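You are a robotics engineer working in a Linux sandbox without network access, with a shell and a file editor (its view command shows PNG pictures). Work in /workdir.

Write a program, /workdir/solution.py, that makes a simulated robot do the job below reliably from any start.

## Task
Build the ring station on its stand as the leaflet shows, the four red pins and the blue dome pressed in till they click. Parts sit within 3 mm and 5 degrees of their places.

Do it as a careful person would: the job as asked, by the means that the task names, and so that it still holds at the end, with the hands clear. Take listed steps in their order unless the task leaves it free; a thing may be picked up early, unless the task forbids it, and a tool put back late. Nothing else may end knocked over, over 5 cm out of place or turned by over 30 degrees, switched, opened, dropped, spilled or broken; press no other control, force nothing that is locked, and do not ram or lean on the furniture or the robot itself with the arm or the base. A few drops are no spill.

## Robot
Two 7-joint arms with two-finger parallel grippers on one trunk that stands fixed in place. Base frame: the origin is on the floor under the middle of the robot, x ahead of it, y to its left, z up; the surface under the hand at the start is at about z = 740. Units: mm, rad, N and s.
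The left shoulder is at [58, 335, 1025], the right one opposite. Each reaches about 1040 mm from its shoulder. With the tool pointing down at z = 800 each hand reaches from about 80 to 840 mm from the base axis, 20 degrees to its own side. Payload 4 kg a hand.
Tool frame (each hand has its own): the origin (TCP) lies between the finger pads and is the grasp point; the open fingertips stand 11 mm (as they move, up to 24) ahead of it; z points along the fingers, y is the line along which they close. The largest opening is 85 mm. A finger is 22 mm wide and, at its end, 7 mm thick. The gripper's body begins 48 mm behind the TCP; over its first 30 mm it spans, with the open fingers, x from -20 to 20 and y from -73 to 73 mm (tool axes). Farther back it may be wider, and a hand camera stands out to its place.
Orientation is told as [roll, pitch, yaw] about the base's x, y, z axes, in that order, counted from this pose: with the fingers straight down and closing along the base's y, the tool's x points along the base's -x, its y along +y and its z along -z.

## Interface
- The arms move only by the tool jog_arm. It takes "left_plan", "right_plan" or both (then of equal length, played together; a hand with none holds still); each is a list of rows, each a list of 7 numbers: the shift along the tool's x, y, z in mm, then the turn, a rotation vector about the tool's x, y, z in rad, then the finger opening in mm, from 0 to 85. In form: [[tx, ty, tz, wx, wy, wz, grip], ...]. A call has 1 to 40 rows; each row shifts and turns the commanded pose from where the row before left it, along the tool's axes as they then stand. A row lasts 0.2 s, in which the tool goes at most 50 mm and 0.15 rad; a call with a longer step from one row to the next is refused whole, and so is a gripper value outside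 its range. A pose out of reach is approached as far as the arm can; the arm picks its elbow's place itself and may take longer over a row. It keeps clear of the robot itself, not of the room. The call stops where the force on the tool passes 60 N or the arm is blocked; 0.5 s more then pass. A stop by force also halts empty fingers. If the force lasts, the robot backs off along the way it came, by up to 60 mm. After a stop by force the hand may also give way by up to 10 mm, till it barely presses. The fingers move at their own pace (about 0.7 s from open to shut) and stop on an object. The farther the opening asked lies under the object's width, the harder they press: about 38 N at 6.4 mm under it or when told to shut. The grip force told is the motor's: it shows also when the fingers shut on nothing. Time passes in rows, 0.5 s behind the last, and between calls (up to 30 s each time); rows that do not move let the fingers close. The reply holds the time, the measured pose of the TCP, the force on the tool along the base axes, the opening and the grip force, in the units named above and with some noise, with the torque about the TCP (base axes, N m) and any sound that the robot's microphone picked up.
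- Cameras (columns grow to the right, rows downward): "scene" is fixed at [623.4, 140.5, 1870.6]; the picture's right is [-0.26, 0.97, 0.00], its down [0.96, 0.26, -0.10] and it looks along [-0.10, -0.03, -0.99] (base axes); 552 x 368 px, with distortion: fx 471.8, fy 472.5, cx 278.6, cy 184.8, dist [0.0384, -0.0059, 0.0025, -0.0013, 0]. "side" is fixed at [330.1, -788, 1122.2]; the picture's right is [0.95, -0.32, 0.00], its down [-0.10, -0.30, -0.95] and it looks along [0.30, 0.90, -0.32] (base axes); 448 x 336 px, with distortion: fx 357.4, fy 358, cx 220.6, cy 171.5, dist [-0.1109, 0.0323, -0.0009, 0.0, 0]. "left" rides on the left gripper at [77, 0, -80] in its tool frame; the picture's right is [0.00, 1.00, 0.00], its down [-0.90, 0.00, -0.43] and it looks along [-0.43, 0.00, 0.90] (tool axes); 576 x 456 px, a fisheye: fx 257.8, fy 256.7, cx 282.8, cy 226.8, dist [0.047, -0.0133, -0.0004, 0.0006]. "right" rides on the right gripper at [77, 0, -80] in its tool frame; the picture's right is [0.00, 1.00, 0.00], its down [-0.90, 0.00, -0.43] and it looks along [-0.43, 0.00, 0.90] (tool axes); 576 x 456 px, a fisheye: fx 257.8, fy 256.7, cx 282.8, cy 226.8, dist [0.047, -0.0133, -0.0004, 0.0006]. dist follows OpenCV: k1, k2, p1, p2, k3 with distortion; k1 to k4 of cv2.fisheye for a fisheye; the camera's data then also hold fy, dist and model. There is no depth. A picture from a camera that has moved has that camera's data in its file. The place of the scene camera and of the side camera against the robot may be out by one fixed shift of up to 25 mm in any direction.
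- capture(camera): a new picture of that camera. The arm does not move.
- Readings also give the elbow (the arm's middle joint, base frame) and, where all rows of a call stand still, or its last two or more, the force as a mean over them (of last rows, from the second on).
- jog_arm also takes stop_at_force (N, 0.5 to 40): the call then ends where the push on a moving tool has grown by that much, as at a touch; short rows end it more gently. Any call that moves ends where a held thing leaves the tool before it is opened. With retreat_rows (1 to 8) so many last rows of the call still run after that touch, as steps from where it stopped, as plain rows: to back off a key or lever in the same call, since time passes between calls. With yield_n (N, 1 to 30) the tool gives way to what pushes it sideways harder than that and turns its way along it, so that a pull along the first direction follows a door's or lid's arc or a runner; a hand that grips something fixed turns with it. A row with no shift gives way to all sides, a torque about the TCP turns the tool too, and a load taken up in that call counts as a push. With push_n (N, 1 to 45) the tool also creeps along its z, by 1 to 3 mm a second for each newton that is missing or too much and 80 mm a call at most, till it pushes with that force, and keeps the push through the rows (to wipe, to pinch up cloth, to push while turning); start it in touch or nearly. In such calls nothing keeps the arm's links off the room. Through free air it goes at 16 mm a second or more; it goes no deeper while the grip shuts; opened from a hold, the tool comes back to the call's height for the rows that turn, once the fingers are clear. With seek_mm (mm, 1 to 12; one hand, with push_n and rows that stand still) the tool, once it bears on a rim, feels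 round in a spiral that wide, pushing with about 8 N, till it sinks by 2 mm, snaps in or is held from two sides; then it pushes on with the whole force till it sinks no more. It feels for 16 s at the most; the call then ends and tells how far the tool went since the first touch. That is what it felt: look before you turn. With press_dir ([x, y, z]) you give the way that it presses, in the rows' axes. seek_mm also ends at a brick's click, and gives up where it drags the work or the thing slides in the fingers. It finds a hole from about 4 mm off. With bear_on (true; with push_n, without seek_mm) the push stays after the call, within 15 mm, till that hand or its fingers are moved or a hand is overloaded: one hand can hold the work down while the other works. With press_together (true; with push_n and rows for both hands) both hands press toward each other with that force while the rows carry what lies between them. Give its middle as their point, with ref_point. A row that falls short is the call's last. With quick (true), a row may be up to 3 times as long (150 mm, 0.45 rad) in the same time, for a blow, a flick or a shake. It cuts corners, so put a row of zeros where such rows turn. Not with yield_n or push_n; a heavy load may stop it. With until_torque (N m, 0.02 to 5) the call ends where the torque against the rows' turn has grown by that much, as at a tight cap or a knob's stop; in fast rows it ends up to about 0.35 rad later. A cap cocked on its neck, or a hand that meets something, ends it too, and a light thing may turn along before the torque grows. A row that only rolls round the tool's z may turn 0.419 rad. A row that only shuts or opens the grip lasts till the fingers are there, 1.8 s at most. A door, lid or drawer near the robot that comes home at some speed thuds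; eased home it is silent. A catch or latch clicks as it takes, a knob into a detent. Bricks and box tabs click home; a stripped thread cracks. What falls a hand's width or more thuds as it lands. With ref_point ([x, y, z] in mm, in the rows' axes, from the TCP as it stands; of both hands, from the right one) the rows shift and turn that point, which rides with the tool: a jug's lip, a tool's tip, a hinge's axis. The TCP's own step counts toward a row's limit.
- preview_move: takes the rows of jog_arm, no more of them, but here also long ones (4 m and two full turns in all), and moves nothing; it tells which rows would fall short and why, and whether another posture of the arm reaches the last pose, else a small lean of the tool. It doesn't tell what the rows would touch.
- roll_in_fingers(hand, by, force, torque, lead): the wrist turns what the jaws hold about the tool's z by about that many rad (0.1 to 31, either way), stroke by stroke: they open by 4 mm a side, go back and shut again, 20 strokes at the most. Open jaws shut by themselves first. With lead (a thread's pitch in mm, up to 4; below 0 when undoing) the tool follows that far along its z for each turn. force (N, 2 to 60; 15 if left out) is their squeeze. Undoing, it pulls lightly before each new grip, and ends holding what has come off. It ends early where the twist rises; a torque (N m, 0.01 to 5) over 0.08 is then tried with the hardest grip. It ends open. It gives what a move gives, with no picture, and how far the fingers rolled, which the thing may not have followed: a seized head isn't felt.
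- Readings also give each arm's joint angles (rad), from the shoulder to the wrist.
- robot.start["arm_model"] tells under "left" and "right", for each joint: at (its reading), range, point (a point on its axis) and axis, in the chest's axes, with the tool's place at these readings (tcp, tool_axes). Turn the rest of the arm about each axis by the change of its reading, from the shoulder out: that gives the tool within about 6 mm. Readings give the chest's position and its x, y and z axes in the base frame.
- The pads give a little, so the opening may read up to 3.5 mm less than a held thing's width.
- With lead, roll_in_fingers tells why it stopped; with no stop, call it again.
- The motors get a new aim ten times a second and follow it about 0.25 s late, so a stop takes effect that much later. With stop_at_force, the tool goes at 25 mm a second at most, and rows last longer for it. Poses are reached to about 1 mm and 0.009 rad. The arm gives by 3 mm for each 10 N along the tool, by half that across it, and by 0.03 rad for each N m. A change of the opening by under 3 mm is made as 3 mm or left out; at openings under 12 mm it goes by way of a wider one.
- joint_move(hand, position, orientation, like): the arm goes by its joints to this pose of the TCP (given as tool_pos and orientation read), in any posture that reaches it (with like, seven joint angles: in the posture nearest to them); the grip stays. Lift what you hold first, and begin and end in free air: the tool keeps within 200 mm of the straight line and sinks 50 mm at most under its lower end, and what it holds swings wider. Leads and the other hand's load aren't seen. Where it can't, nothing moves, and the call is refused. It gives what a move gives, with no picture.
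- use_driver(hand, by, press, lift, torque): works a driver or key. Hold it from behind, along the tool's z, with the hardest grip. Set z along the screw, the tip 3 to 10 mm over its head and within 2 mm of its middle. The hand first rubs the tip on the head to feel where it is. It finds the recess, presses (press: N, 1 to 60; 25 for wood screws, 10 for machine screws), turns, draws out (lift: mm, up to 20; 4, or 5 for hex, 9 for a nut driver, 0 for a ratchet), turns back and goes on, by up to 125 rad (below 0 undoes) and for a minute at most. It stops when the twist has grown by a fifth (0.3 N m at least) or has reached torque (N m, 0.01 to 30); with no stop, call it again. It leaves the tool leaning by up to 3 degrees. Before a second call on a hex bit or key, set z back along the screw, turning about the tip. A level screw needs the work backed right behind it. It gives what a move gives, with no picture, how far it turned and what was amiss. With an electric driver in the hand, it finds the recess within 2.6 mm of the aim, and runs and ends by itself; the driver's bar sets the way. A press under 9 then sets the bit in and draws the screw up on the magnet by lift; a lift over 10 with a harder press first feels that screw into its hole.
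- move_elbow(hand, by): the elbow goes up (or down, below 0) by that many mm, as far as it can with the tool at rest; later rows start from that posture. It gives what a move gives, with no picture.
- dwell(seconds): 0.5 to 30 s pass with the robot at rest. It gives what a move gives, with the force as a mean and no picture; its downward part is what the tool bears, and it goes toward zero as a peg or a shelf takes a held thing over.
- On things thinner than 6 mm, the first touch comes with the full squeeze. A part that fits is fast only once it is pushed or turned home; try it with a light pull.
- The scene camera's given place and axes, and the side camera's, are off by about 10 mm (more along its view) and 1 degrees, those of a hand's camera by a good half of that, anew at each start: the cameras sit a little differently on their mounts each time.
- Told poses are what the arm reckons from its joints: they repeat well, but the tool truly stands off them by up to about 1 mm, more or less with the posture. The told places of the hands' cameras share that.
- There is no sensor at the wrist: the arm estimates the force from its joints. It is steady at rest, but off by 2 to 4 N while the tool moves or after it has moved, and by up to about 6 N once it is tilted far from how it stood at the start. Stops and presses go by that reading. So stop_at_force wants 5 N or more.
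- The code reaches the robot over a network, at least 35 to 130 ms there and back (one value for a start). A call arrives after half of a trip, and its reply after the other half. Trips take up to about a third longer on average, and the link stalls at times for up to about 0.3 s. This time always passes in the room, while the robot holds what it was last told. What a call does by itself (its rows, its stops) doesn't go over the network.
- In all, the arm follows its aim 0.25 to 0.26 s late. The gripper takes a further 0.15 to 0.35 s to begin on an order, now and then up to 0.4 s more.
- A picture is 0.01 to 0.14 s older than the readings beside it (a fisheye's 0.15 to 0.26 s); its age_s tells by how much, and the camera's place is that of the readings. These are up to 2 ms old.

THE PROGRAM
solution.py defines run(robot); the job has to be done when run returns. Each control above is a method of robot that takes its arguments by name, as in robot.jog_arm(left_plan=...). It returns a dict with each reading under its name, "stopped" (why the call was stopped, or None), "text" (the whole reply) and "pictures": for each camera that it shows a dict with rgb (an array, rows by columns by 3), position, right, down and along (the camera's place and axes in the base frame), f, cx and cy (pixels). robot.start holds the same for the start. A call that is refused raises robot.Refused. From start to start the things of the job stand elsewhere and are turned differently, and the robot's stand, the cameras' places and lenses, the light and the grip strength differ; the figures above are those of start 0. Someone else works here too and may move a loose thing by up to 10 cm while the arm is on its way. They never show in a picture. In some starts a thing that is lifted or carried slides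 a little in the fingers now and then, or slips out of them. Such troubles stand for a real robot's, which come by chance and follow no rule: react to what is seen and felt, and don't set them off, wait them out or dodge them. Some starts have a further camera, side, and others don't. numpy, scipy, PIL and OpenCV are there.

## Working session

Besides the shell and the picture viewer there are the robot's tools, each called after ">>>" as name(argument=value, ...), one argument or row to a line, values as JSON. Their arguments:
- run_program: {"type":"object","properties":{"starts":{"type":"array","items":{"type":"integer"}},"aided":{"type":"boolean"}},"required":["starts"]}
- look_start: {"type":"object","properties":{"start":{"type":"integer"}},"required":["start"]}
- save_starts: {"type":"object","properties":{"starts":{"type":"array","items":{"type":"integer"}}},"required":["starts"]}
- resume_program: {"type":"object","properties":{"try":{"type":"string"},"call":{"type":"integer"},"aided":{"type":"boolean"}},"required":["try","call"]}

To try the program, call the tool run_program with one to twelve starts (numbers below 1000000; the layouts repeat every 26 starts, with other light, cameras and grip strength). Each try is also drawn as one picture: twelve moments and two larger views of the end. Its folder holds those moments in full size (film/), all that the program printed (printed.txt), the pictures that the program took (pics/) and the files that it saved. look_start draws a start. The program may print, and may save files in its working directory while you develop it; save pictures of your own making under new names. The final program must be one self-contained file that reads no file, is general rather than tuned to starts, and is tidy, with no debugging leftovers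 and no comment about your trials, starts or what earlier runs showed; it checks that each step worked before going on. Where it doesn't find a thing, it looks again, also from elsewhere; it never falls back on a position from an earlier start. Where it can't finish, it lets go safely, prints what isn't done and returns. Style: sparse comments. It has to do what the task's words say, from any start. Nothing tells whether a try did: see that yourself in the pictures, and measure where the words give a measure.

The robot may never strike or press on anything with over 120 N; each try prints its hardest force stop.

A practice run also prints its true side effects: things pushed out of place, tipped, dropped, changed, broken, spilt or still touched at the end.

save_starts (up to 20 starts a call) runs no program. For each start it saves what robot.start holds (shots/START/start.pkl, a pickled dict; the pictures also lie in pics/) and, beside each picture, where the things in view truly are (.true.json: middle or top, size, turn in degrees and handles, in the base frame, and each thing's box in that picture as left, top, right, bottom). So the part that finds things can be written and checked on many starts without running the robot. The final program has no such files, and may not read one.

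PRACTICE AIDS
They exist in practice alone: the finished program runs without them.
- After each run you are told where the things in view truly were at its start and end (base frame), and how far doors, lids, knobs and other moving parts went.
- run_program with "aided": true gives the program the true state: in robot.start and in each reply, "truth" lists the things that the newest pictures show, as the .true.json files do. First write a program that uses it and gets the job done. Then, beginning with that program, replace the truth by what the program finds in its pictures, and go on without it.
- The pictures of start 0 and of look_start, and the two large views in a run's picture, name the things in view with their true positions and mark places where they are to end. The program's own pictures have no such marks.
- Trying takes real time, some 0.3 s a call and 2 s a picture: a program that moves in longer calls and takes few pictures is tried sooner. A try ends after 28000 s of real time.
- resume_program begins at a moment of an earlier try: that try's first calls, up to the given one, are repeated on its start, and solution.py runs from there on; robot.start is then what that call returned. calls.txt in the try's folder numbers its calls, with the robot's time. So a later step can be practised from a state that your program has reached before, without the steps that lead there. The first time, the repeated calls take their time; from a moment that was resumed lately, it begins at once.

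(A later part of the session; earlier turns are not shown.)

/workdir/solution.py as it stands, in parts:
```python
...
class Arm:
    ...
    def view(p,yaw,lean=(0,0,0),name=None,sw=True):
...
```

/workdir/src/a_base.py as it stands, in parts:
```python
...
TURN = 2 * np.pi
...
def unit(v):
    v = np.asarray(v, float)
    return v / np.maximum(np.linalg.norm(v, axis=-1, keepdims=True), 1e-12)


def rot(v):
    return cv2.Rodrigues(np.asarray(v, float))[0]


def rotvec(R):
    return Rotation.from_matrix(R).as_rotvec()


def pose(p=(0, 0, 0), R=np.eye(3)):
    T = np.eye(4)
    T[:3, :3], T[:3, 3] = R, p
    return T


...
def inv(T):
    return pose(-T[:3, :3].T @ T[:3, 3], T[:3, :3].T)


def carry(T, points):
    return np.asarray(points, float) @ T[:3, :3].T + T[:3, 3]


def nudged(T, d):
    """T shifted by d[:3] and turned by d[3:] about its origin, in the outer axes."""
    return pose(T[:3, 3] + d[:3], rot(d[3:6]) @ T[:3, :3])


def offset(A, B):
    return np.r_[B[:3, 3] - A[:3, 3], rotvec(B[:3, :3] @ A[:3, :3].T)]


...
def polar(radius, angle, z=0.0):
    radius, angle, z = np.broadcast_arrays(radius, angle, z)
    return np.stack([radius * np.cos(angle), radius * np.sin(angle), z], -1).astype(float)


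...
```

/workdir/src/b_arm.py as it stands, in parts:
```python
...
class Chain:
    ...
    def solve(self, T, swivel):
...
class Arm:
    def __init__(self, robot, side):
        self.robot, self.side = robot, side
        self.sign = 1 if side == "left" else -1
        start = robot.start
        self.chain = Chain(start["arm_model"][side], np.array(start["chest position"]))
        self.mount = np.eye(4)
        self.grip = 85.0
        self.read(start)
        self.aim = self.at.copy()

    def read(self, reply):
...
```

View /workdir/v/a.png

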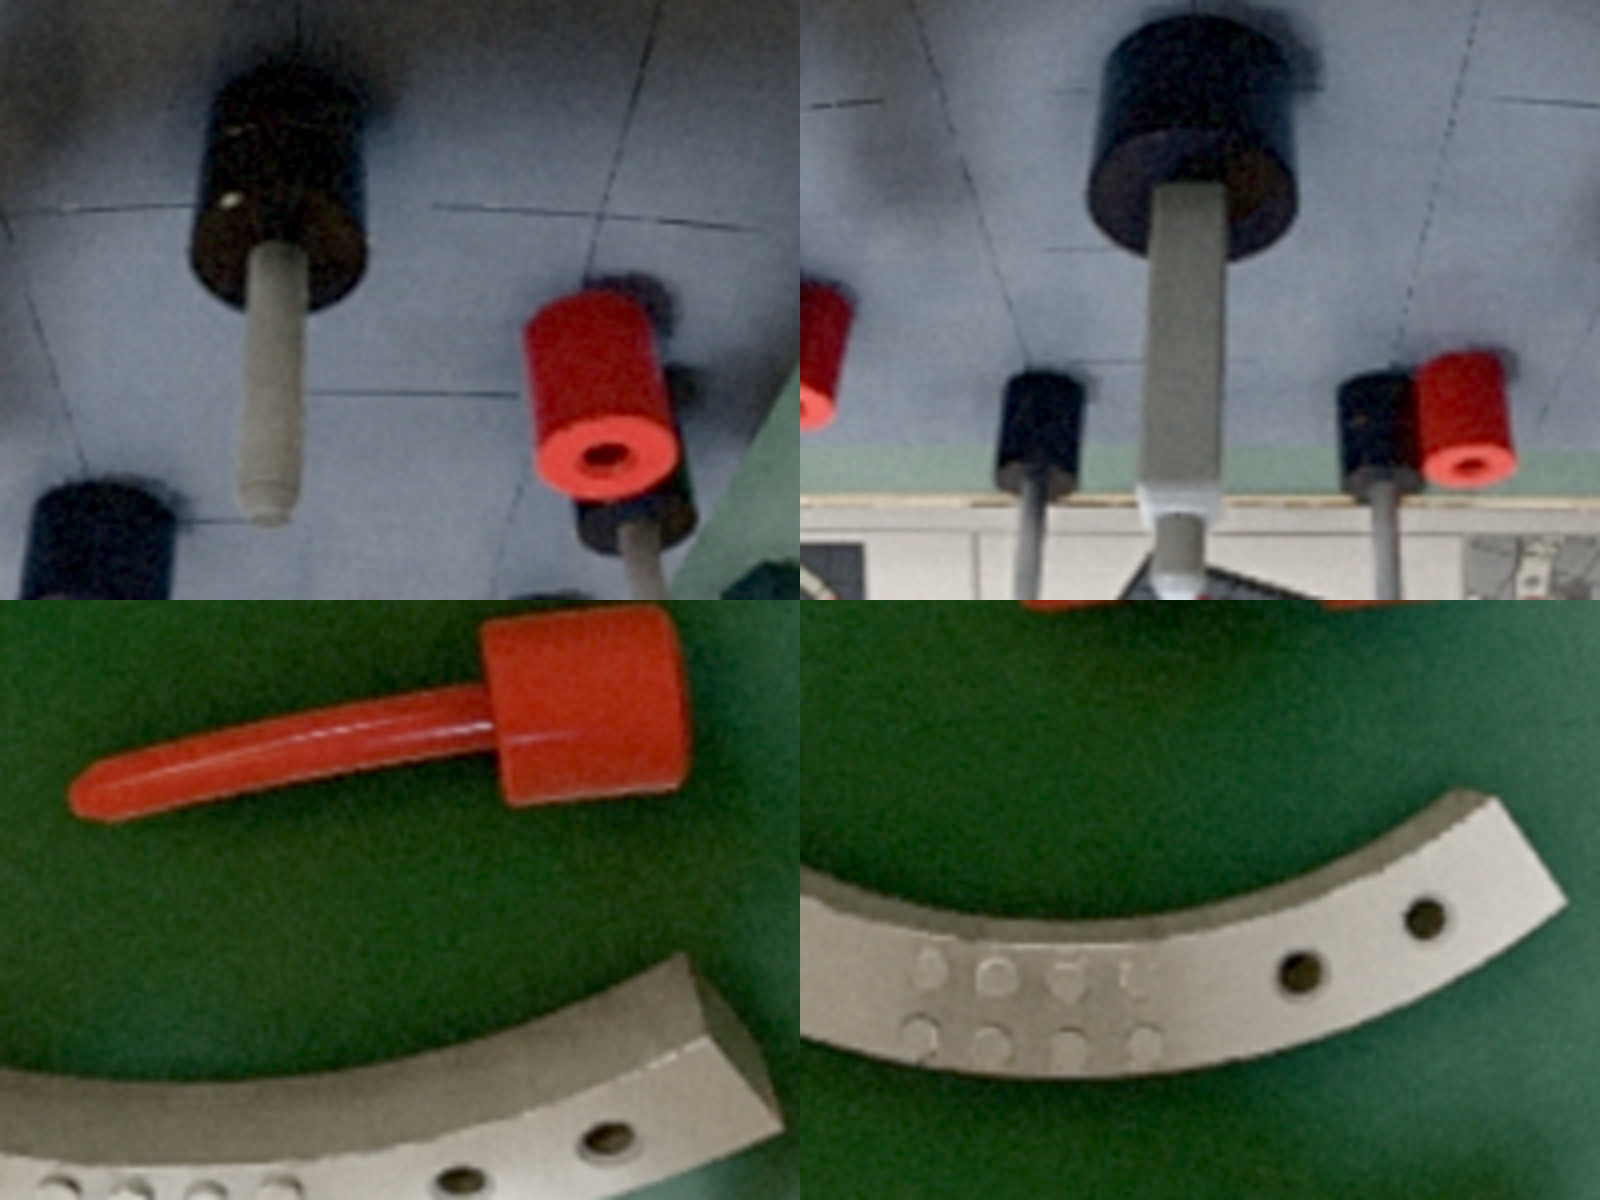

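```bash
cd /workdir; cat > src/c_shape.py <<'E'
# ---------------------------------------------------------------- shapes

def spaced(a, b, gap):
    """Middles of the pieces of the line a-b."""
    a, b = np.asarray(a, float), np.asarray(b, float)
    n = max(1, round(np.linalg.norm(b - a) / gap))
    return a + np.outer((np.arange(n) + 0.5) / n, b - a)


def circle(radius, n, start=0.0, end=TURN):
    return polar(radius, np.linspace(start, end, n + 1))[:, :2]


def rectangle(x, y):
    return np.array([[-x, -y], [x, -y], [x, y], [-x, y]]) / 2


class Shape:
    """Edge samples (place, direction, both faces' normals, is it sharp) and surface points."""

    def __init__(self, gap=2.0):
        self.gap = gap
        self.edges, self.skin = np.zeros((0, 13)), np.zeros((0, 3))

    def edge(self, places, direction, first, second, sharp):
        columns = np.broadcast_arrays(places, direction, first, second)
        self.edges = np.vstack([self.edges, np.c_[(*columns, np.full(len(places), sharp))]])

    def ring(self, at, radius, first, second):
        angle = np.linspace(0, TURN, max(12, round(TURN * radius / self.gap)), endpoint=False)
        self.edge(at + polar(radius, angle), polar(1, angle + TURN / 4),
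                  polar(first[0], angle, first[1]), polar(second[0], angle, second[1]), True)
        return self

    def hole(self, at, radius):
        return self.ring(np.array(at, float), radius, (0, 1), (0, 1))

    def lathe(self, profile, at=(0, 0, 0), facets=36):
        """Solid of revolution; the profile (radius, height) runs upward along the outside."""
        profile, at = np.array(profile, float), np.array(at, float)
        ways = unit(np.diff(profile, axis=0))
        normals = ways[:, ::-1] * [1, -1]
        angle = np.linspace(0, TURN, facets, endpoint=False)
        for i, (way, normal) in enumerate(zip(ways, normals)):
            if i and way @ ways[i - 1] < 0.5:
                self.ring(at + profile[i, 1] * Z, profile[i, 0], normals[i - 1], normal)
            for r, z in spaced(profile[i], profile[i + 1], self.gap):
                around = np.linspace(0, TURN, int(TURN * r / self.gap) + 3)
                self.skin = np.vstack([self.skin, at + polar(r, around, z)])
                if normal[0] > 0.05:
                    self.edge(at + polar(r, angle, z), polar(way[0], angle, way[1]),
                              polar(normal[0], angle - np.pi / facets, normal[1]),
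                              polar(normal[0], angle + np.pi / facets, normal[1]), False)
        return self

    def prism(self, outline, low, high):
        """Upright prism over a counter-clockwise outline."""
        corners = np.c_[outline, np.zeros(len(outline))]
        ways = unit(np.roll(corners, -1, 0) - corners)
        normals = np.cross(ways, Z)
        levels = np.linspace(low, high, int((high - low) / self.gap) + 2)
        skin = [self.skin]
        for i, corner in enumerate(corners):
            places = spaced(corner, corners[(i + 1) % len(corners)], self.gap)
            self.edge(places + high * Z, ways[i], normals[i], Z, True)
            self.edge(places + low * Z, ways[i], normals[i], -Z, True)
            if ways[i] @ ways[i - 1] < 0.8:
                self.edge(spaced(corner + low * Z, corner + high * Z, self.gap), Z,
                          normals[i - 1], normals[i], True)
            skin += [places + level * Z for level in levels]
        grid = itertools.product(*(np.arange(a, b, self.gap) for a, b in zip(outline.min(0), outline.max(0))))
        border = outline.astype(np.float32)
        face = np.array([(*p, 0) for p in grid if cv2.pointPolygonTest(border, p, False) >= 0])
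        self.skin = np.vstack(skin + [face + high * Z, face + low * Z])
        return self

    def seen_from(self, eye):
        edges = self.edges
        toward = unit(eye - edges[:, :3])
        first, second = (toward * edges[:, 6:9]).sum(1), (toward * edges[:, 9:12]).sum(1)
        outline = first * second < 0
        crease = (edges[:, 12] > 0) & (first > 0) & (second > 0)
        keep = outline | crease
        return edges[keep, :3], edges[keep, 3:6], outline[keep]


E
cat > src/d_view.py <<'E'
# ---------------------------------------------------------------- pictures

class View:
    """A hand camera's picture, with the camera's pose."""

    def __init__(self, picture, mount=np.eye(4)):
        axes = np.column_stack([picture[name] for name in ("right", "down", "along")])
        self.told = pose(picture["position"], Rotation.from_matrix(axes).as_matrix())
        self.pose = self.told @ mount
        self.focal = np.array([picture["f"], picture["fy"]])
        self.centre = np.array([picture["cx"], picture["cy"]])
        self.lens = np.r_[np.array(picture["dist"])[::-1], 1]
        self.rgb = cv2.GaussianBlur(picture["rgb"].astype(np.float32), (0, 0), 0.7)
        self.size = np.array(self.rgb.shape[1::-1])
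        self.depth = np.full(self.size[::-1] // 2 + 1, 1e4, np.float32)
        light = cv2.GaussianBlur(self.rgb.mean(2), (0, 0), 5)[..., None] + 25
        mixed = self.rgb @ np.float32([[0.3, 0.7, 0.4], [0.5, -0.7, 0.4], [0.2, 0, -0.8]])
        self.slopes = [cv2.Sobel(mixed, -1, *way, scale=0.125) / light for way in ((1, 0), (0, 1))]

    def project(self, points):
        p = carry(inv(self.pose), points)
        radius = np.hypot(p[..., 0], p[..., 1]) + 1e-9
        angle = np.arctan2(radius, p[..., 2])
        bent = angle * np.polyval(self.lens, np.minimum(angle, 1.5) ** 2)
        return p[..., :2] * (bent / radius)[..., None] * self.focal + self.centre

    def rays(self, pixels):
        p = (np.asarray(pixels, float) - self.centre) / self.focal
        angle = bent = np.linalg.norm(p, axis=-1, keepdims=True) + 1e-9
        for _ in range(6):
            angle = bent / np.polyval(self.lens, angle ** 2)
        return np.concatenate([p / bent * np.sin(angle), np.cos(angle)], -1) @ self.pose[:3, :3].T

    def framed(self, pixels):
        inside = ((pixels > 3) & (pixels < self.size - 4)).all(-1)
        return inside & (np.linalg.norm(pixels - self.centre, axis=-1) < 0.485 * self.size[0])

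    def depths(self, points, spread=3):
        """Coarse depth picture of surface points."""
        pixels = self.project(points)
        keep = ((pixels > 0) & (pixels < self.size)).all(1)
        column, row = (pixels[keep] // 2).astype(int).T
        depth = np.full_like(self.depth, 1e4)
        np.minimum.at(depth, (row, column), np.linalg.norm(points[keep] - self.pose[:3, 3], axis=1))
        return cv2.erode(depth, np.ones((spread, spread), np.uint8))

    def cover(self, points, spread=3):
        self.depth = np.minimum(self.depth, self.depths(points, spread))

    def sees(self, points, depth=None):
        pixels = self.project(points)
        cell = (np.clip(pixels, 0, self.size - 1) // 2).astype(int)
        nearest = (self.depth if depth is None else depth)[cell[..., 1], cell[..., 0]]
        return self.framed(pixels) & (np.linalg.norm(points - self.pose[:3, 3], axis=-1) < nearest + 9)

    def edges(self, shape, T, reach):
        """For each visible edge sample: the picture's edges across it, and how the pose moves it."""
        places, ways, outline = shape.seen_from(carry(inv(T), self.pose[:3, 3]))
        places, ways = carry(T, places), ways @ T[:3, :3].T
        keep = self.sees(places, np.minimum(self.depth, self.depths(carry(T, shape.skin))))
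        keep &= np.abs((unit(places - self.pose[:3, 3]) * ways).sum(1)) < 0.95
        if keep.sum() < 3:
            return None
        places, ways, pixels = places[keep], ways[keep], self.project(places[keep])
        moves = np.stack([self.project(places + 0.1 * axis) - pixels for axis in np.eye(3)], -1) * 10
        along = unit(np.einsum("nij,nj->ni", moves, ways))
        across = along[:, ::-1] * [1, -1]
        push = np.einsum("ni,nij->nj", across, moves)
        steps = np.arange(-reach, reach + 1.0)
        line = pixels[:, None] + steps[:, None] * across[:, None]
        du, dv = (sample(slope, line) for slope in self.slopes)
        strong, astray = (np.linalg.norm(du * way[:, None, :1] + dv * way[:, None, 1:], axis=2)
                          for way in (across, along))
        before, middle, after = strong[:, :-2], strong[:, 1:-1], strong[:, 2:]
        peak = (middle > before) & (middle >= after) & (middle > 1.5 * astray[:, 1:-1])
        found = steps[1:-1] + np.clip((before - after) / (2 * (before + after - 2 * middle) - 1e-9), -0.5, 0.5)
        worth = peak * middle ** 2 / (middle ** 2 + 0.035 ** 2)
        best = np.argsort(-worth, axis=1)[:, :4]
        return (np.c_[push, np.cross(places - T[:3, 3], push)], np.take_along_axis(found, best, 1),
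                np.take_along_axis(worth, best, 1), outline[keep], carry(inv(T), places))


def sample(image, pixels):
    pixels = np.float32(pixels)
    return cv2.remap(image, pixels[..., 0], pixels[..., 1], cv2.INTER_LINEAR, borderMode=cv2.BORDER_REPLICATE)


class Fit:
    """Pose of a shape from its edges in some views, near a guess with the given spread."""

    def __init__(self, views, shape, guess, spread, reaches=(6, 4), start=None):
        self.pose, self.score, self.count = guess if start is None else start, 0.0, 0
        prior = np.diag(np.asarray(spread, float) ** -2) if np.ndim(spread) == 1 else spread
        self.firmness = prior
        for reach in reaches:
            found = [edges for edges in (view.edges(shape, self.pose, reach) for view in views) if edges]
            if not found:
                self.score = 0.0
                return
            J, where, worth, outline, _ = (np.concatenate(part) for part in zip(*found))
            away, step = offset(guess, self.pose), np.zeros(6)
            for width in np.geomspace(reach / 2.5, 0.7, 14):
                miss = where - (J @ step)[:, None]
                vote = worth * np.exp(-0.5 * (miss / width) ** 2)
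                weight = 0.4 * vote / (vote.sum(1, keepdims=True) + 0.3) / max(width, 1) ** 2
                self.firmness = J.T @ (J * weight.sum(1, keepdims=True)) + prior
                step += np.linalg.solve(self.firmness, J.T @ (weight * miss).sum(1) - prior @ (away + step))
            self.pose = nudged(self.pose, step)
            hits = (worth * np.exp(-0.5 * (miss / 0.9) ** 2)).max(1)
            self.score, self.count = float(np.average(hits, weights=1 + outline)), len(hits)


E
cat > devlib.py <<'E'
import pickle,glob,json,sys,os,time
def load(*names):
    g={}
    for n in names: exec(compile(open('/workdir/src/'+n+'.py').read(),n,'exec'),g)
    return g
def overlay(g,view,items,scale=3,crop=None,gam=0.7,all=False):
    np,cv2=g['np'],g['cv2']
    im=(255*(np.clip(view.rgb,0,255)/255)**gam).astype(np.uint8)[...,::-1]
    im=cv2.resize(im,None,fx=scale,fy=scale,interpolation=cv2.INTER_CUBIC)
    pts=[]
    for sh,T in items:
        e=view.edges(sh,T,3)
        if e is None: continue
        px=view.project(g['carry'](T,e[4]));hit=(e[2]*np.exp(-.5*(e[1]/.9)**2)).max(1);pts.append(px)
        for p,h in zip((px+.5)*scale-.5,hit):
            cv2.circle(im,(int(p[0]*16),int(p[1]*16)),14,(0,255,0) if h>.4 else (255,0,255),-1,cv2.LINE_AA,4)
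    if crop and pts:
        p=np.vstack(pts);c=(p.min(0)+p.max(0))/2*scale;w,h=crop
        x=int(np.clip(c[0]-w/2,0,im.shape[1]-w));y=int(np.clip(c[1]-h/2,0,im.shape[0]-h));im=im[y:y+h,x:x+w]
    return im
def tile(ims,cols,out):
    import numpy as np,cv2
    h=max(i.shape[0] for i in ims);w=max(i.shape[1] for i in ims);rows=(len(ims)+cols-1)//cols
    M=np.zeros((rows*h,cols*w,3),np.uint8)
    for k,i in enumerate(ims): M[k//cols*h:k//cols*h+i.shape[0],k%cols*w:k%cols*w+i.shape[1]]=i
    cv2.imwrite(out,M)
E
cat > geo1.py <<'E'
from devlib import *
g=load('a_base','c_shape','d_view');globals().update(g)
S=pickle.load(open(glob.glob('runs/007*/shots.pkl')[0],'rb'))
names=['s%02d'%i for i in range(11)]+['low0','low1','low2','top0','top1','top2']
V={n:View(S[n]['pic']) for n in S}
# hand-clicked points
pts={'tip':[('low1',(266.5,179)),('top0',(333,81)),('top1',(331,180))]}
def tri(obs):
    A=np.zeros((3,3));b=np.zeros(3)
    for n,p in obs:
        d=V[n].rays(p);M=np.eye(3)-np.outer(d,d);A+=M;b+=M@V[n].pose[:3,3]
    return np.linalg.solve(A,b)
print(tri(pts['tip']))
print('socket',tri([('low1',(350.5,163.7)),('top0',(379,136)),('top1',(373,218)),('top2',(430,95)),('low2',(449,73))]))
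print('stud',tri([('low2',(265,237)),('top0',(268,234)),('top1',(269,317)),('top2',(336,174))]))
print('corner',tri([('low1',(445,53)),('top0',(414,68)),('top1',(411,138)),('top2',(454,38))]))
print('corner',tri([('low0',(100,58)),('top0',(136,68)),('top1',(137,137)),('top2',(173,19))]))
for n in ['s00','s03','s07']:
    print(np.round(inv(S[n]['at'])@V[n].told,4))
E
python3 geo1.py
```

```text
[555.29072669 -26.00142635 809.10555533]
socket [583.99069206   8.85968987 782.98724066]
stud [625.60914954 -56.88061646 829.24219176]
corner [534.05731885  40.85741494 759.2183406 ]
corner [ 532.18344964 -152.10998288  760.6454849 ]
[[-1.70000e-03 -9.03300e-01 -4.29000e-01  7.72395e+01]
 [ 1.00000e+00 -9.00000e-04 -1.90000e-03  5.95500e-01]
 [ 1.30000e-03 -4.29000e-01  9.03300e-01 -7.96560e+01]
 [ 0.00000e+00  0.00000e+00  0.00000e+00  1.00000e+00]]
[[ 1.00000e-04 -9.01400e-01 -4.33000e-01  7.66221e+01]
 [ 1.00000e+00  1.00000e-04 -0.00000e+00 -5.61000e-01]
 [ 1.00000e-04 -4.33000e-01  9.01400e-01 -7.94987e+01]
 [ 0.00000e+00  0.00000e+00  0.00000e+00  1.00000e+00]]
[[-5.00000e-04 -9.01900e-01 -4.32000e-01  7.65497e+01]
 [ 1.00000e+00 -7.00000e-04  3.00000e-04 -8.54000e-02]
 [-6.00000e-04 -4.32000e-01  9.01900e-01 -8.00089e+01]
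 [ 0.00000e+00  0.00000e+00  0.00000e+00  1.00000e+00]]
```

```bash
cd /workdir; cat > geo2.py <<'E'
from devlib import *
g=load('a_base','c_shape','d_view');globals().update(g)
np.set_printoptions(suppress=True,precision=2,linewidth=150)
S=pickle.load(open(glob.glob('runs/007*/shots.pkl')[0],'rb'))
a=np.arctan2(0.4316,0.9021)
M=pose([77,0,-80],np.array([[0,-np.cos(a),-np.sin(a)],[1,0,0],[0,-np.sin(a),np.cos(a)]]))
for n in S:
    v=View(S[n]['pic']);T=v.told@inv(M)
    d=offset(S[n]['at'],T);e=offset(S[n]['aim'],T);f=offset(S[n]['aim'],S[n]['at'])
    R=T[:3,:3].T
    print(n,R@d[:3],R@d[3:]*1000,'| cam-aim',R@e[:3],R@e[3:]*1000,'| at-aim',R@f[3:]*1000)
E
python3 geo2.py
```

```text
s00 [0.47 0.36 0.56] [1.33 2.86 1.65] | cam-aim [0.17 0.16 0.26] [ 3.32  0.85 -0.34] | at-aim [ 2.   -2.01 -1.99]
s01 [ 0.92 -0.41  0.52] [2.4  0.77 0.38] | cam-aim [ 0.42 -0.42  0.42] [ 4.4   2.76 -2.63] | at-aim [ 2.01  1.99 -3.01]
s02 [ 0.13 -0.74  0.71] [ 1.71 -0.58  2.41] | cam-aim [ 0.23 -0.76  0.61] [ 4.72  1.41 -0.6 ] | at-aim [ 3.01  1.98 -3.01]
s03 [-0.5  -0.56  0.38] [ 0.09 -1.54 -0.11] | cam-aim [-0.36 -0.16  0.28] [ 3.09 -1.54  1.88] | at-aim [3. 0. 2.]
s04 [-0.5  -0.2   0.27] [-2.92  0.87  1.49] | cam-aim [ 0.04 -0.24  0.07] [ 1.08  0.86 -0.32] | at-aim [ 4.   -0.   -1.81]
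s05 [-0.46  0.38  0.46] [-1.6   2.13  0.7 ] | cam-aim [-0.44  0.29  0.16] [0.4  2.13 3.88] | at-aim [ 1.99 -0.    3.19]
s06 [-0.02  0.56  0.23] [-1.82  1.23 -0.04] | cam-aim [-0.17  0.3   0.46] [-5.51  7.17 -1.14] | at-aim [-3.69  5.95 -1.1 ]
s07 [-0.48 -0.07 -0.04] [-0.63 -0.42  0.51] | cam-aim [-0.31 -0.07  0.06] [-3.4   2.58  3.51] | at-aim [-2.77  3.    3.  ]
s08 [ 0.45 -0.59 -0.13] [ 2.24 -1.51  0.4 ] | cam-aim [ 0.15 -0.5  -0.08] [ 1.24 -0.65 -0.38] | at-aim [-1.    0.86 -0.78]
s09 [0.68 0.15 0.24] [ 1.55  3.44 -0.21] | cam-aim [ 0.46 -0.15  0.25] [-0.45  0.43 -0.21] | at-aim [-2.   -3.   -0.01]
s10 [ 0.68  0.07 -0.22] [ 2.58  2.28 -0.27] | cam-aim [ 1.25  0.27 -0.34] [ 0.58  2.28 -0.27] | at-aim [-2. -0. -0.]
low0 [0.69 0.09 0.39] [ 2.2   1.88 -0.1 ] | cam-aim [ 0.42 -0.11  0.1 ] [ 0.2   1.88 -0.1 ] | at-aim [-2. -0. -0.]
low1 [0.72 0.39 0.13] [ 2.43  2.1  -0.33] | cam-aim [-0.49 -0.41  0.29] [ 0.43  2.1  -0.33] | at-aim [-2. -0. -0.]
low2 [0.67 0.28 0.37] [ 2.41  2.51 -0.13] | cam-aim [ 0.78  0.58 -0.55] [ 0.41  2.51 -0.13] | at-aim [-2.   -0.   -0.01]
top0 [0.61 0.32 0.6 ] [1.58 3.19 2.05] | cam-aim [1.21 0.43 0.5 ] [ 1.59  5.19 -1.95] | at-aim [ 0.02  1.99 -4.  ]
top1 [0.65 0.49 0.74] [1.6  3.64 2.43] | cam-aim [1.35 0.49 0.74] [ 1.61  5.64 -1.57] | at-aim [ 0.02  1.99 -4.  ]
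top2 [0.71 0.14 0.5 ] [1.39 3.19 2.01] | cam-aim [1.41 0.44 0.11] [ 1.4   5.19 -2.  ] | at-aim [ 0.02  1.99 -4.  ]
w0 [0.63 0.33 0.42] [1.6  3.42 2.  ] | cam-aim [0.33 1.13 0.72] [ 1.61  5.41 -2.  ] | at-aim [ 0.02  1.99 -4.  ]
w1 [0.51 0.12 0.3 ] [1.45 3.19 2.19] | cam-aim [0.01 0.62 1.1 ] [ 1.47  5.19 -1.81] | at-aim [ 0.02  1.99 -4.  ]
w2 [0.46 0.14 0.35] [1.36 3.77 2.1 ] | cam-aim [-0.14  0.94  0.64] [ 1.38  5.77 -1.9 ] | at-aim [ 0.02  1.99 -4.  ]
w3 [ 0.24 -0.45  0.14] [ 1.21  0.45 -0.26] | cam-aim [ 0.24 -0.55  0.54] [3.21 0.45 0.74] | at-aim [2. 0. 1.]
w4 [0.46 0.2  0.06] [1.71 3.46 0.99] | cam-aim [0.76 0.1  0.46] [-0.29 -0.54 -1.01] | at-aim [-2. -4. -2.]
w5 [0.97 0.19 0.47] [0.93 4.18 0.04] | cam-aim [ 0.91 -0.51  0.38] [-1.63  7.18 -0.79] | at-aim [-2.56  3.   -0.84]
b0 [0.61 0.25 0.39] [1.49 3.1  2.08] | cam-aim [ 0.11  0.05 -0.41] [-0.52  5.1   5.08] | at-aim [-2.01  2.01  2.99]
b1 [0.39 0.25 0.37] [1.49 2.83 2.03] | cam-aim [ 0.09  0.15 -0.33] [-0.52  4.83  5.03] | at-aim [-2.01  2.01  2.99]
b2 [ 0.6  -0.14  0.39] [1.2  3.01 2.18] | cam-aim [0.4  0.06 0.09] [-0.8   5.01  5.18] | at-aim [-2.01  2.    2.99]
g0 [0.97 0.18 0.36] [0.88 2.65 1.26] | cam-aim [0.18 0.39 0.06] [-1.13  4.65  5.25] | at-aim [-2.01  2.    3.99]
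g1 [0.37 0.19 0.56] [1.02 2.65 1.09] | cam-aim [-0.82  0.49 -0.55] [-0.99  4.65  5.09] | at-aim [-2.01  2.    3.99]
g2 [ 0.29 -0.77  0.19] [1.13 0.57 1.53] | cam-aim [ 0.68 -0.07 -0.41] [ 1.13 -1.43  0.53] | at-aim [-0. -2. -1.]
```

```bash
cd /workdir; cat > geolib.py <<'E'
from devlib import *
g=load('a_base','c_shape','d_view');globals().update(g)
from scipy.spatial import cKDTree
np.set_printoptions(suppress=True,precision=2,linewidth=150)
def refine(build,P,free,views,poses,iters=4,spread=[50,50,50,1,1,1],reach=4,prior=1.0,bloat=False):
    for it in range(iters):
        sh=build(P);tree=cKDTree(sh.edges[:,:3]);D=[]
        for k in free:
            for eps in (1e-3,-1e-3,1e-5):
                e=build({**P,k:P[k]+eps}).edges
                if len(e)==len(sh.edges):break
            D.append((e[:,:3]-sh.edges[:,:3])/eps)
        D=np.stack(D,-1);n=len(free);H=np.eye(n)/prior**2;b=np.zeros(n);sc=[]
        for i,vs in enumerate(views):
            f=Fit(vs,sh,poses[i],spread,(reach,3));poses[i]=f.pose;sc.append(f.score)
            AA=[];ww=[];rr=[]
            for v in vs:
                e=v.edges(sh,f.pose,4)
                if e is None: continue
                J,where,worth,_,loc=e
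                vote=worth*np.exp(-.5*(where/(1.5 if it<iters//2 else 0.9))**2);w=vote.sum(1)/(vote.sum(1)+.3);r=(vote*where).sum(1)/(vote.sum(1)+1e-9)
                idx=tree.query(loc)[1];G=np.einsum('ni,nik->nk',J[:,:3]@f.pose[:3,:3],D[idx])
                AA.append(np.c_[J,G]);ww.append(w);rr.append(r)
            A=np.vstack(AA);w=np.concatenate(ww);r=np.concatenate(rr)
            M=A.T@(A*w[:,None]);m=A.T@(w*r);M[:6,:6]+=np.diag(np.array(spread,float)**-2)
            K=M[6:,:6]@np.linalg.inv(M[:6,:6]);H+=M[6:,6:]-K@M[:6,6:];b+=m[6:]-K@m[:6]
        d=np.linalg.solve(H,b)
        for k,x in zip(free,d):P[k]+=x
    print('scores',np.array(sc));print({k:(round(float(P[k]),2),round(float(s),2)) for k,s in zip(free,np.sqrt(np.diag(np.linalg.inv(H))))})
    return P
def stand(p):
    s=Shape().prism(rectangle(p['w'],p['w']),-p['t'],0)
    h=p['h']
    for k in range(8):
        s.lathe([(p['rp'],0),(p['rp'],h),(p['r'],h),(p['r'],p['tip']-p['cone']),(p['rt'],p['tip']),(0,p['tip'])],polar(80,np.radians(22.5+45*k)),24)
    for k in range(4):
        at=polar(p['Rs'],np.radians(p['a']+90*k))
        s.lathe([(p['rs'],0),(p['rs'],p['hs']),(0,p['hs'])],at,24).hole(at+p['hs']*Z,p['rh'])
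    s.lathe([(p['rc'],0),(p['rc'],p['hc']),(0,p['hc'])])
    s.prism(rectangle(p['q'],p['q']),p['hc'],p['hq'])
    s.lathe([(p['rr'],p['hq']),(p['rr'],p['top']-1),(1.5,p['top']),(0,p['top'])],facets=24)
    return s
E
cat > geo3.py <<'E'
from geolib import *
S=pickle.load(open(glob.glob('runs/007*/shots.pkl')[0],'rb'))
names=['s%02d'%i for i in range(11)]+['low0','low1','low2','top0','top1','top2']
P=dict(w=192,t=8,h=22,rp=7,r=2.4,tip=49,cone=3,rt=1.4,Rs=80,a=34,rs=7,hs=22,rh=2.7,rc=12,hc=22,q=8,hq=62,rr=2.4,top=70)
V=[View(S[n]['pic']) for n in names]
for v in V: v.depth[np.pad(cv2.erode(v.rgb.max(2),np.ones((5,5)))[::2,::2]<0,((0,1),(0,1)))]=0
sh=stand(P);poses=[]
for v in V:
    t=time.time();f=Fit([v],sh,pose([623,-50,757]),[8,8,8,.02,.02,.02],(18,10,6,4));poses.append(f.pose)
    print(f.pose[:3,3],rotvec(f.pose[:3,:3])*1000,f.score,f.count,time.time()-t)
P=refine(stand,P,list(P),[[v] for v in V],poses,8)
pickle.dump((P,poses),open('v/stand.pkl','wb'))
sh=stand(P)
tile([overlay(g,V[i],[(sh,poses[i])],2.5,(850,600)) for i in (0,12,13,14)],2,'v/a.png')
E
python3 geo3.py
```

```text
[628.45 -57.79 760.26] [ -9.25  -6.42 -13.05] 0.6275838804758161 1105 0.04825878143310547
[619.87 -59.53 760.35] [-11.61  -0.45 -10.69] 0.6489178114164182 1115 0.04033684730529785
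[613.43 -54.56 760.44] [ -7.61  10.24 -11.49] 0.6496626322021604 1120 0.04023861885070801
[613.34 -46.09 760.67] [-0.33 12.45 -9.32] 0.6677474406514019 1115 0.040209054946899414
[620.01 -40.61 760.46] [  8.62   7.68 -10.56] 0.7137316518761632 1106 0.039794921875
[628.36 -42.44 760.42] [ 8.85 -0.43 -9.99] 0.7103062503937074 1101 0.04009270668029785
[627.56 -42.33 763.13] [10.83 -6.29 -9.5 ] 0.6468735086740109 1123 0.040265560150146484
[616.83 -42.28 758.07] [ 8.73  7.59 -5.78] 0.6125918857356322 955 0.03840208053588867
[615.46 -55.75 756.91] [ -2.88   3.72 -10.33] 0.6300882095115592 1164 0.042446136474609375
[628.13 -56.99 763.23] [ -4.96  -7.69 -12.41] 0.5105149433626655 1311 0.04284834861755371
[626.67 -56.77 763.91] [  2.5   18.23 -11.54] 0.46862944300423864 1347 0.04700875282287598
[627.62 -56.37 761.47] [ 17.78 -37.92 -15.56] 0.3404150659845252 1354 0.04800224304199219
[626.47 -56.25 762.73] [ 10.06   8.07 -13.82] 0.45001958685085003 1277 0.04719996452331543
[626.99 -50.53 761.43] [-41.69 -36.38 -91.07] 0.3121214235322566 1007 0.03879284858703613
[628.39 -57.17 760.42] [ -7.92  -4.04 -11.95] 0.6119613491569033 1140 0.04154372215270996
[628.28 -57.73 760.53] [ -8.91  -6.21 -12.06] 0.5190724710075252 1225 0.04392695426940918
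[628.68 -56.84 760.34] [ -4.84  -2.89 -11.21] 0.6441214323938836 1132 0.04224967956542969
scores [0.77 0.78 0.79 0.81 0.83 0.83 0.79 0.73 0.76 0.73 0.66 0.65 0.65 0.34 0.78 0.64 0.82]
{'w': (191.92, 0.05), 't': (10.18, 0.12), 'h': (19.08, 0.05), 'rp': (7.66, 0.02), 'r': (2.35, 0.01), 'tip': (46.11, 0.06), 'cone': (1.96, 0.37), 'rt': (1.74, 0.02), 'Rs': (79.95, 0.03), 'a': (33.92, 0.02), 'rs': (7.91, 0.02), 'hs': (18.77, 0.05), 'rh': (2.52, 0.03), 'rc': (11.83, 0.04), 'hc': (19.16, 0.09), 'q': (7.85, 0.05), 'hq': (58.84, 0.13), 'rr': (2.42, 0.09), 'top': (65.58, 0.31)}
```

View /workdir/v/a.png

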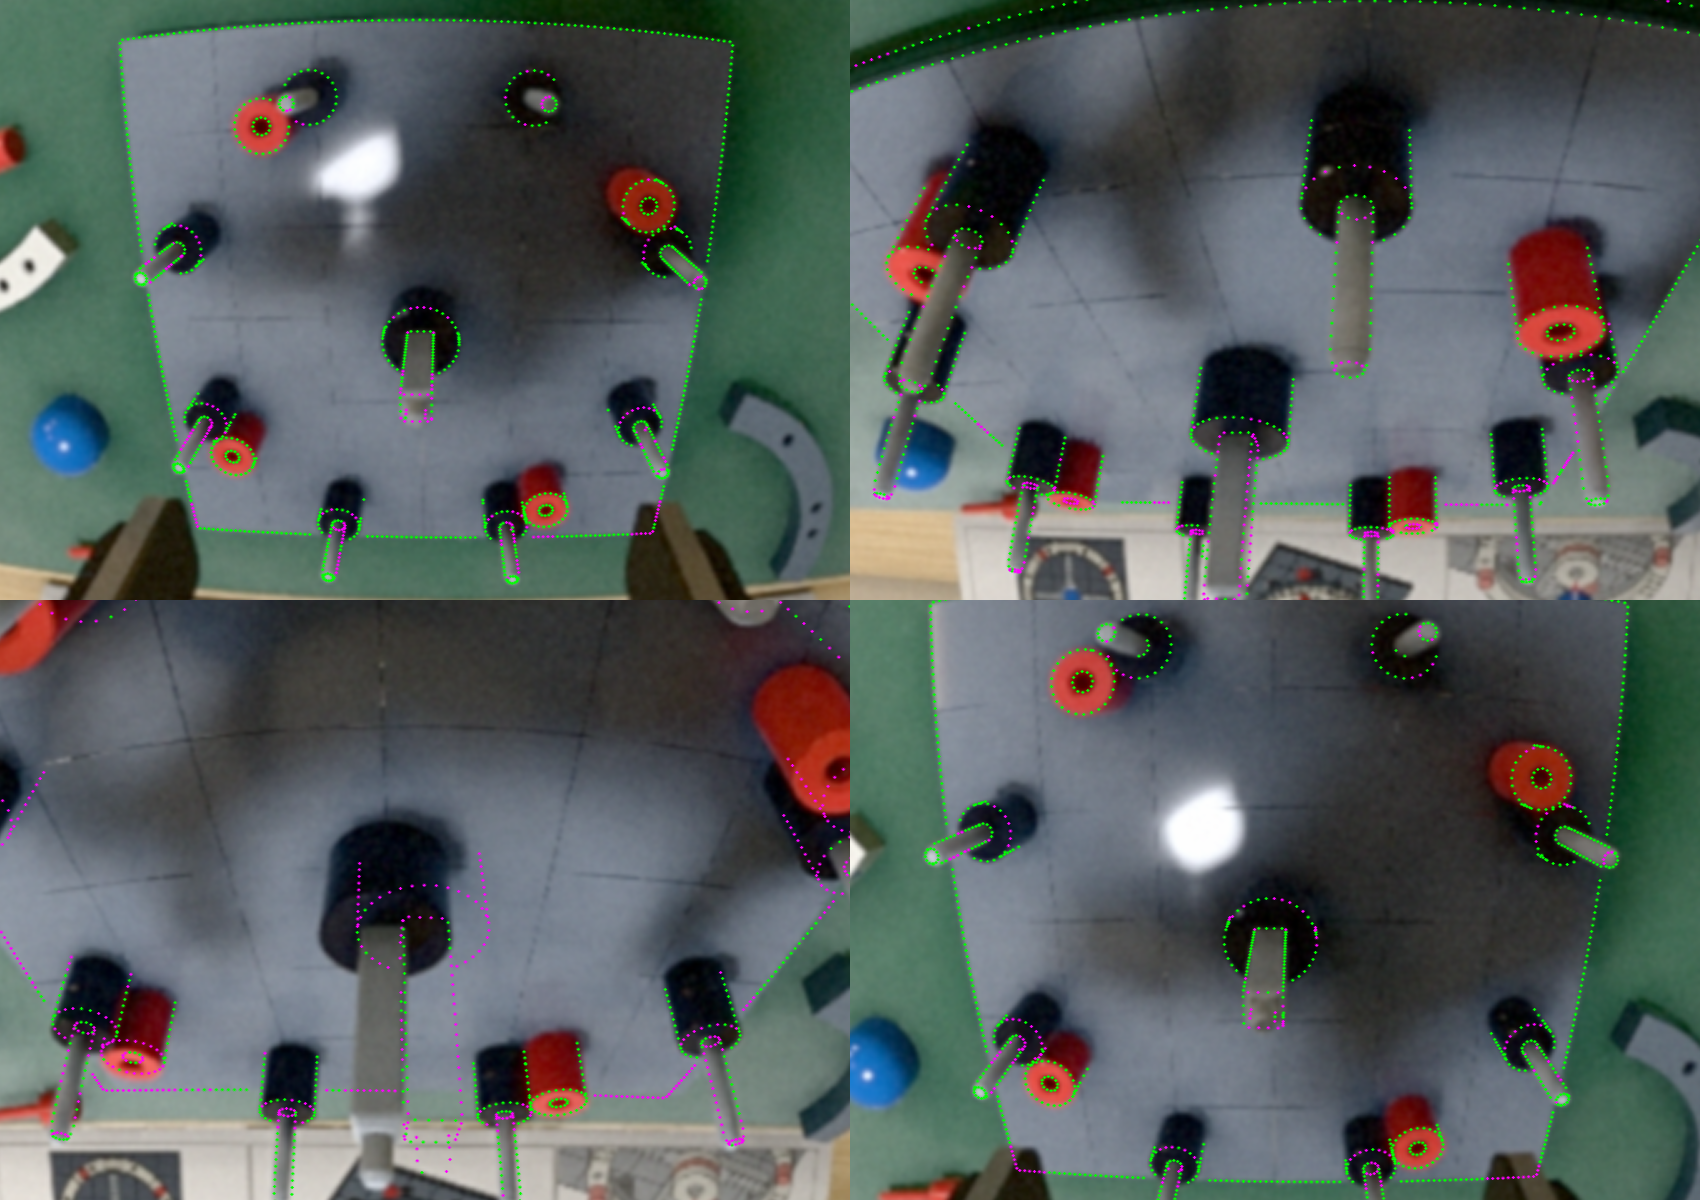

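```bash
cd /workdir; cat > geo4.py <<'E'
from geolib import *
S=pickle.load(open(glob.glob('runs/007*/shots.pkl')[0],'rb'))
names=['s%02d'%i for i in range(11)]+['low0','low1','low2','top0','top1','top2']
P,poses=pickle.load(open('v/stand.pkl','rb'))
V=[View(S[n]['pic']) for n in names]
def calib(idx,scale=False):
    rel=[inv(V[i].pose)@poses[i] for i in idx]
    def res(x):
        D=pose(x[:3],rot(x[3:6]));St=pose(x[6:9],rot(x[9:12]));out=[]
        for i,A in zip(idx,rel):
            A=A.copy();A[:3,3]*=1+x[12]
            out.append(offset(St,V[i].told@D@A)/[.3,.3,.3,.002,.002,.002])
        return np.r_[np.concatenate(out),x[12]*(1 if scale else 1e6)]
    r=least_squares(res,np.r_[np.zeros(6),623,-50,758,0,0,0,0]);print(r.x[:3],r.x[3:6]*1000,r.x[6:9],r.x[9:12]*1000,r.x[12]*1000);return r
idx=[i for i in range(17) if i!=13]
r=calib(idx);print(r.fun[:-1].reshape(-1,6)*[.3,.3,.3,2,2,2]);calib(idx,True);calib([0,2,4,7,9]);calib([0,3,9]);calib([1,3,5,6,8])
D=pose(r.x[:3],rot(r.x[3:6]));St=pose(r.x[6:9],rot(r.x[9:12]))
pickle.dump(D,open('v/D3.pkl','wb'))
V=[View(S[n]['pic'],D) for n in names];poses=[St.copy() for v in V]
P.update(h=19.2,hs=19.2,hc=19.2,top=67.5,hq=59)
P=refine(stand,P,list(P),[[v] for v in V],poses,6)
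def beam(p):
    a=np.radians(p['half'])
    s=Shape().prism(np.vstack([circle(p['ro'],60,-a,a),circle(p['ri'],54,a,-a)])-[80,0],-p['h'],0)
    for x in (-22.5,22.5,p['a']): s.hole(polar(80,np.radians(x))-80*X,p['rh'])
    return s
W=[View(S[n]['pic'],D) for n in ['w0','w1','w2','w3','w4','w5']]
B=dict(half=44.7,ro=88,ri=72,h=12.8,a=34,rh=2.7)
T=pose([603+10,-240,762],rot(np.radians(-2)*Z));f=Fit(W,beam(B),T,[3,3,3,.05,.05,.05],(10,6,4));pb=[f.pose]
B=refine(beam,B,list(B),[W],pb,6);print(pb[0][:3,3],rotvec(pb[0][:3,:3]))
G=[View(S[n]['pic'],D) for n in ['g0','g1','g2','top1','s01','s02']]
Bg=dict(B,a=-11)
T=pose([488-10,-23,762],rot(np.radians(172)*Z));f=Fit(G,beam(Bg),T,[3,3,3,.05,.05,.05],(10,6,4));pg=[f.pose]
Bg=refine(beam,Bg,list(Bg),[G],pg,6);print(pg[0][:3,3],rotvec(pg[0][:3,:3]))
def pin(p): return Shape(1).lathe([(0,-p['L']),(p['rt'],-p['L']),(p['r'],-p['L']+p['c']),(p['r'],0),(p['R'],0),(p['R'],p['H']),(0,p['H'])])
Pn=dict(L=32,rt=1.2,r=2.4,c=3,R=7,H=14)
d=polar(1,np.radians(99));T=pose(np.array([562,-219,756])+9*d,np.column_stack([Z,np.cross(d,Z),d]));f=Fit(W,pin(Pn),T,[3,3,3,.1,.1,.1],(10,6,4));pp=[f.pose]
Pn=refine(pin,Pn,list(Pn),[W],pp,6);print(pp[0][:3,3],pp[0][:3,2])
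def dome(p):
    a=np.linspace(0,np.pi/2,12)
    return Shape(1.5).lathe([(0,0),(p['r'],0)]+[(p['r']*np.cos(x),p['h']+p['c']*np.sin(x)) for x in a],facets=48)
Dm=dict(r=16,h=8,c=15);WW=W+V[:10]
f=Fit(WW,dome(Dm),pose([678,-199,749]),[3,3,3,.01,.01,.01]);pd=[f.pose];Dm=refine(dome,Dm,list(Dm),[WW],pd,6,spread=[5,5,5,.001,.001,.001]);print(pd[0][:3,3])
def block(p):
    s=Shape().prism(rectangle(p['w'],p['w']),-p['h'],0)
    for k in range(4): s.hole(polar(p['d']*2**.5,np.radians(45+90*k)),p['r'])
    return s
K=dict(w=96,h=36,d=24,r=3);KK=[View(S[n]['pic'],D) for n in ['b0','b1','b2','w0','w4']]
f=Fit(KK,block(K),pose([715,-390,785]),[8,8,3,.01,.01,.01],(20,10,6,4));pk=[f.pose];K=refine(block,K,list(K),[KK],pk,6);print(pk[0][:3,3])
tile([overlay(g,W[5],[(beam(B),pb[0]),(pin(Pn),pp[0]),(dome(Dm),pd[0])],2.5,(850,700)),overlay(g,G[2],[(beam(Bg),pg[0])],2.5,(850,700)),overlay(g,KK[1],[(block(K),pk[0])],2.5,(850,700)),overlay(g,V[13],[(stand(P),poses[13])],2.5,(850,700))],2,'v/a.png')
E
python3 geo4.py
```

```text
[ 5.5  -4.65 -3.09] [ 4.07  9.54 -6.04] [622.17 -50.13 761.66] [-0.82  2.1  -1.2 ] 3.597577488998049e-07
[[ 0.12 -0.22 -0.23 -0.89 -0.87 -0.95]
 [-0.27  0.04  0.03  1.36 -0.68 -0.07]
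 [-0.07 -0.11 -0.02 -0.13 -0.58 -0.66]
 [-0.1  -0.13  0.27 -0.18 -1.08  0.67]
 [ 0.08  0.13  0.16 -0.46  0.29  0.13]
 [ 0.17  0.1  -0.02  0.55  1.19  0.47]
 [-0.08 -0.31  0.14  0.14 -0.69 -0.72]
 [-0.07 -0.11  0.31  0.16  1.1   1.27]
 [-0.18 -0.03  0.06  0.67 -0.24  0.62]
 [-0.03  0.05  0.01 -0.98  1.68 -0.34]
 [-0.13  0.13  0.01 -0.7   0.83 -0.  ]
 [ 0.25  0.12 -0.23  0.2  -0.18 -0.02]
 [ 0.14  0.35 -0.08 -0.63  1.15  0.2 ]
 [ 0.16 -0.   -0.15  0.25 -0.79 -0.2 ]
 [-0.11 -0.09 -0.22 -1.19 -0.37 -0.58]
 [ 0.1   0.1  -0.05  1.83 -0.77  0.19]]
[ 5.52 -4.73 -3.53] [ 4.06  9.52 -6.01] [622.14 -50.13 761.41] [-0.81  2.09 -1.23] 3.202840163421254
[ 5.44 -4.68 -3.  ] [ 4.23 10.09 -6.43] [622.21 -50.2  761.61] [-1.38  2.38 -0.75] -1.9008906617656845e-09
[ 5.31 -5.05 -2.88] [ 3.26 10.59 -7.24] [622.19 -50.24 761.37] [-1.72  1.64  0.14] -1.8677796461174258e-09
[ 5.81 -4.7  -2.96] [ 3.77  8.41 -5.01] [622.1  -50.18 761.65] [ 0.02  1.87 -2.34] -1.0234664611237612e-09
scores [0.77 0.78 0.8  0.81 0.83 0.83 0.8  0.73 0.77 0.73 0.66 0.65 0.65 0.69 0.78 0.64 0.83]
{'w': (191.91, 0.05), 't': (10.17, 0.12), 'h': (19.07, 0.05), 'rp': (7.66, 0.02), 'r': (2.36, 0.01), 'tip': (46.13, 0.05), 'cone': (1.71, 0.31), 'rt': (1.71, 0.02), 'Rs': (79.94, 0.03), 'a': (33.92, 0.02), 'rs': (7.91, 0.02), 'hs': (18.8, 0.05), 'rh': (2.52, 0.03), 'rc': (11.83, 0.03), 'hc': (19.15, 0.08), 'q': (7.84, 0.05), 'hq': (57.05, 0.14), 'rr': (2.36, 0.07), 'top': (65.61, 0.28)}
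scores [0.9]
{'half': (44.81, 0.05), 'ro': (88.35, 0.08), 'ri': (72.29, 0.07), 'h': (12.39, 0.1), 'a': (33.93, 0.09), 'rh': (2.53, 0.05)}
[ 613.12 -240.12  761.34] [ 0.   -0.   -0.03]
scores [0.75]
{'half': (44.69, 0.08), 'ro': (87.81, 0.08), 'ri': (72.16, 0.08), 'h': (12.66, 0.18), 'a': (-10.85, 0.11), 'rh': (2.91, 0.06)}
[477.34 -20.99 761.82] [-0.  0.  3.]
scores [0.85]
{'L': (33.13, 0.15), 'rt': (1.27, 0.21), 'r': (2.57, 0.03), 'c': (2.58, 0.37), 'R': (7.1, 0.05), 'H': (12.85, 0.07)}
[ 559.53 -208.84  755.93] [-0.19  0.98  0.  ]
scores [0.88]
{'r': (15.68, 0.07), 'h': (11.21, 0.47), 'c': (11.33, 0.69)}
[ 676.95 -199.15  749.11]
scores [0.23]
{'w': (93.99, 0.14), 'h': (37.05, 0.28), 'd': (23.93, 0.13), 'r': (4.04, 0.12)}
[ 718.24 -384.77  781.81]
```

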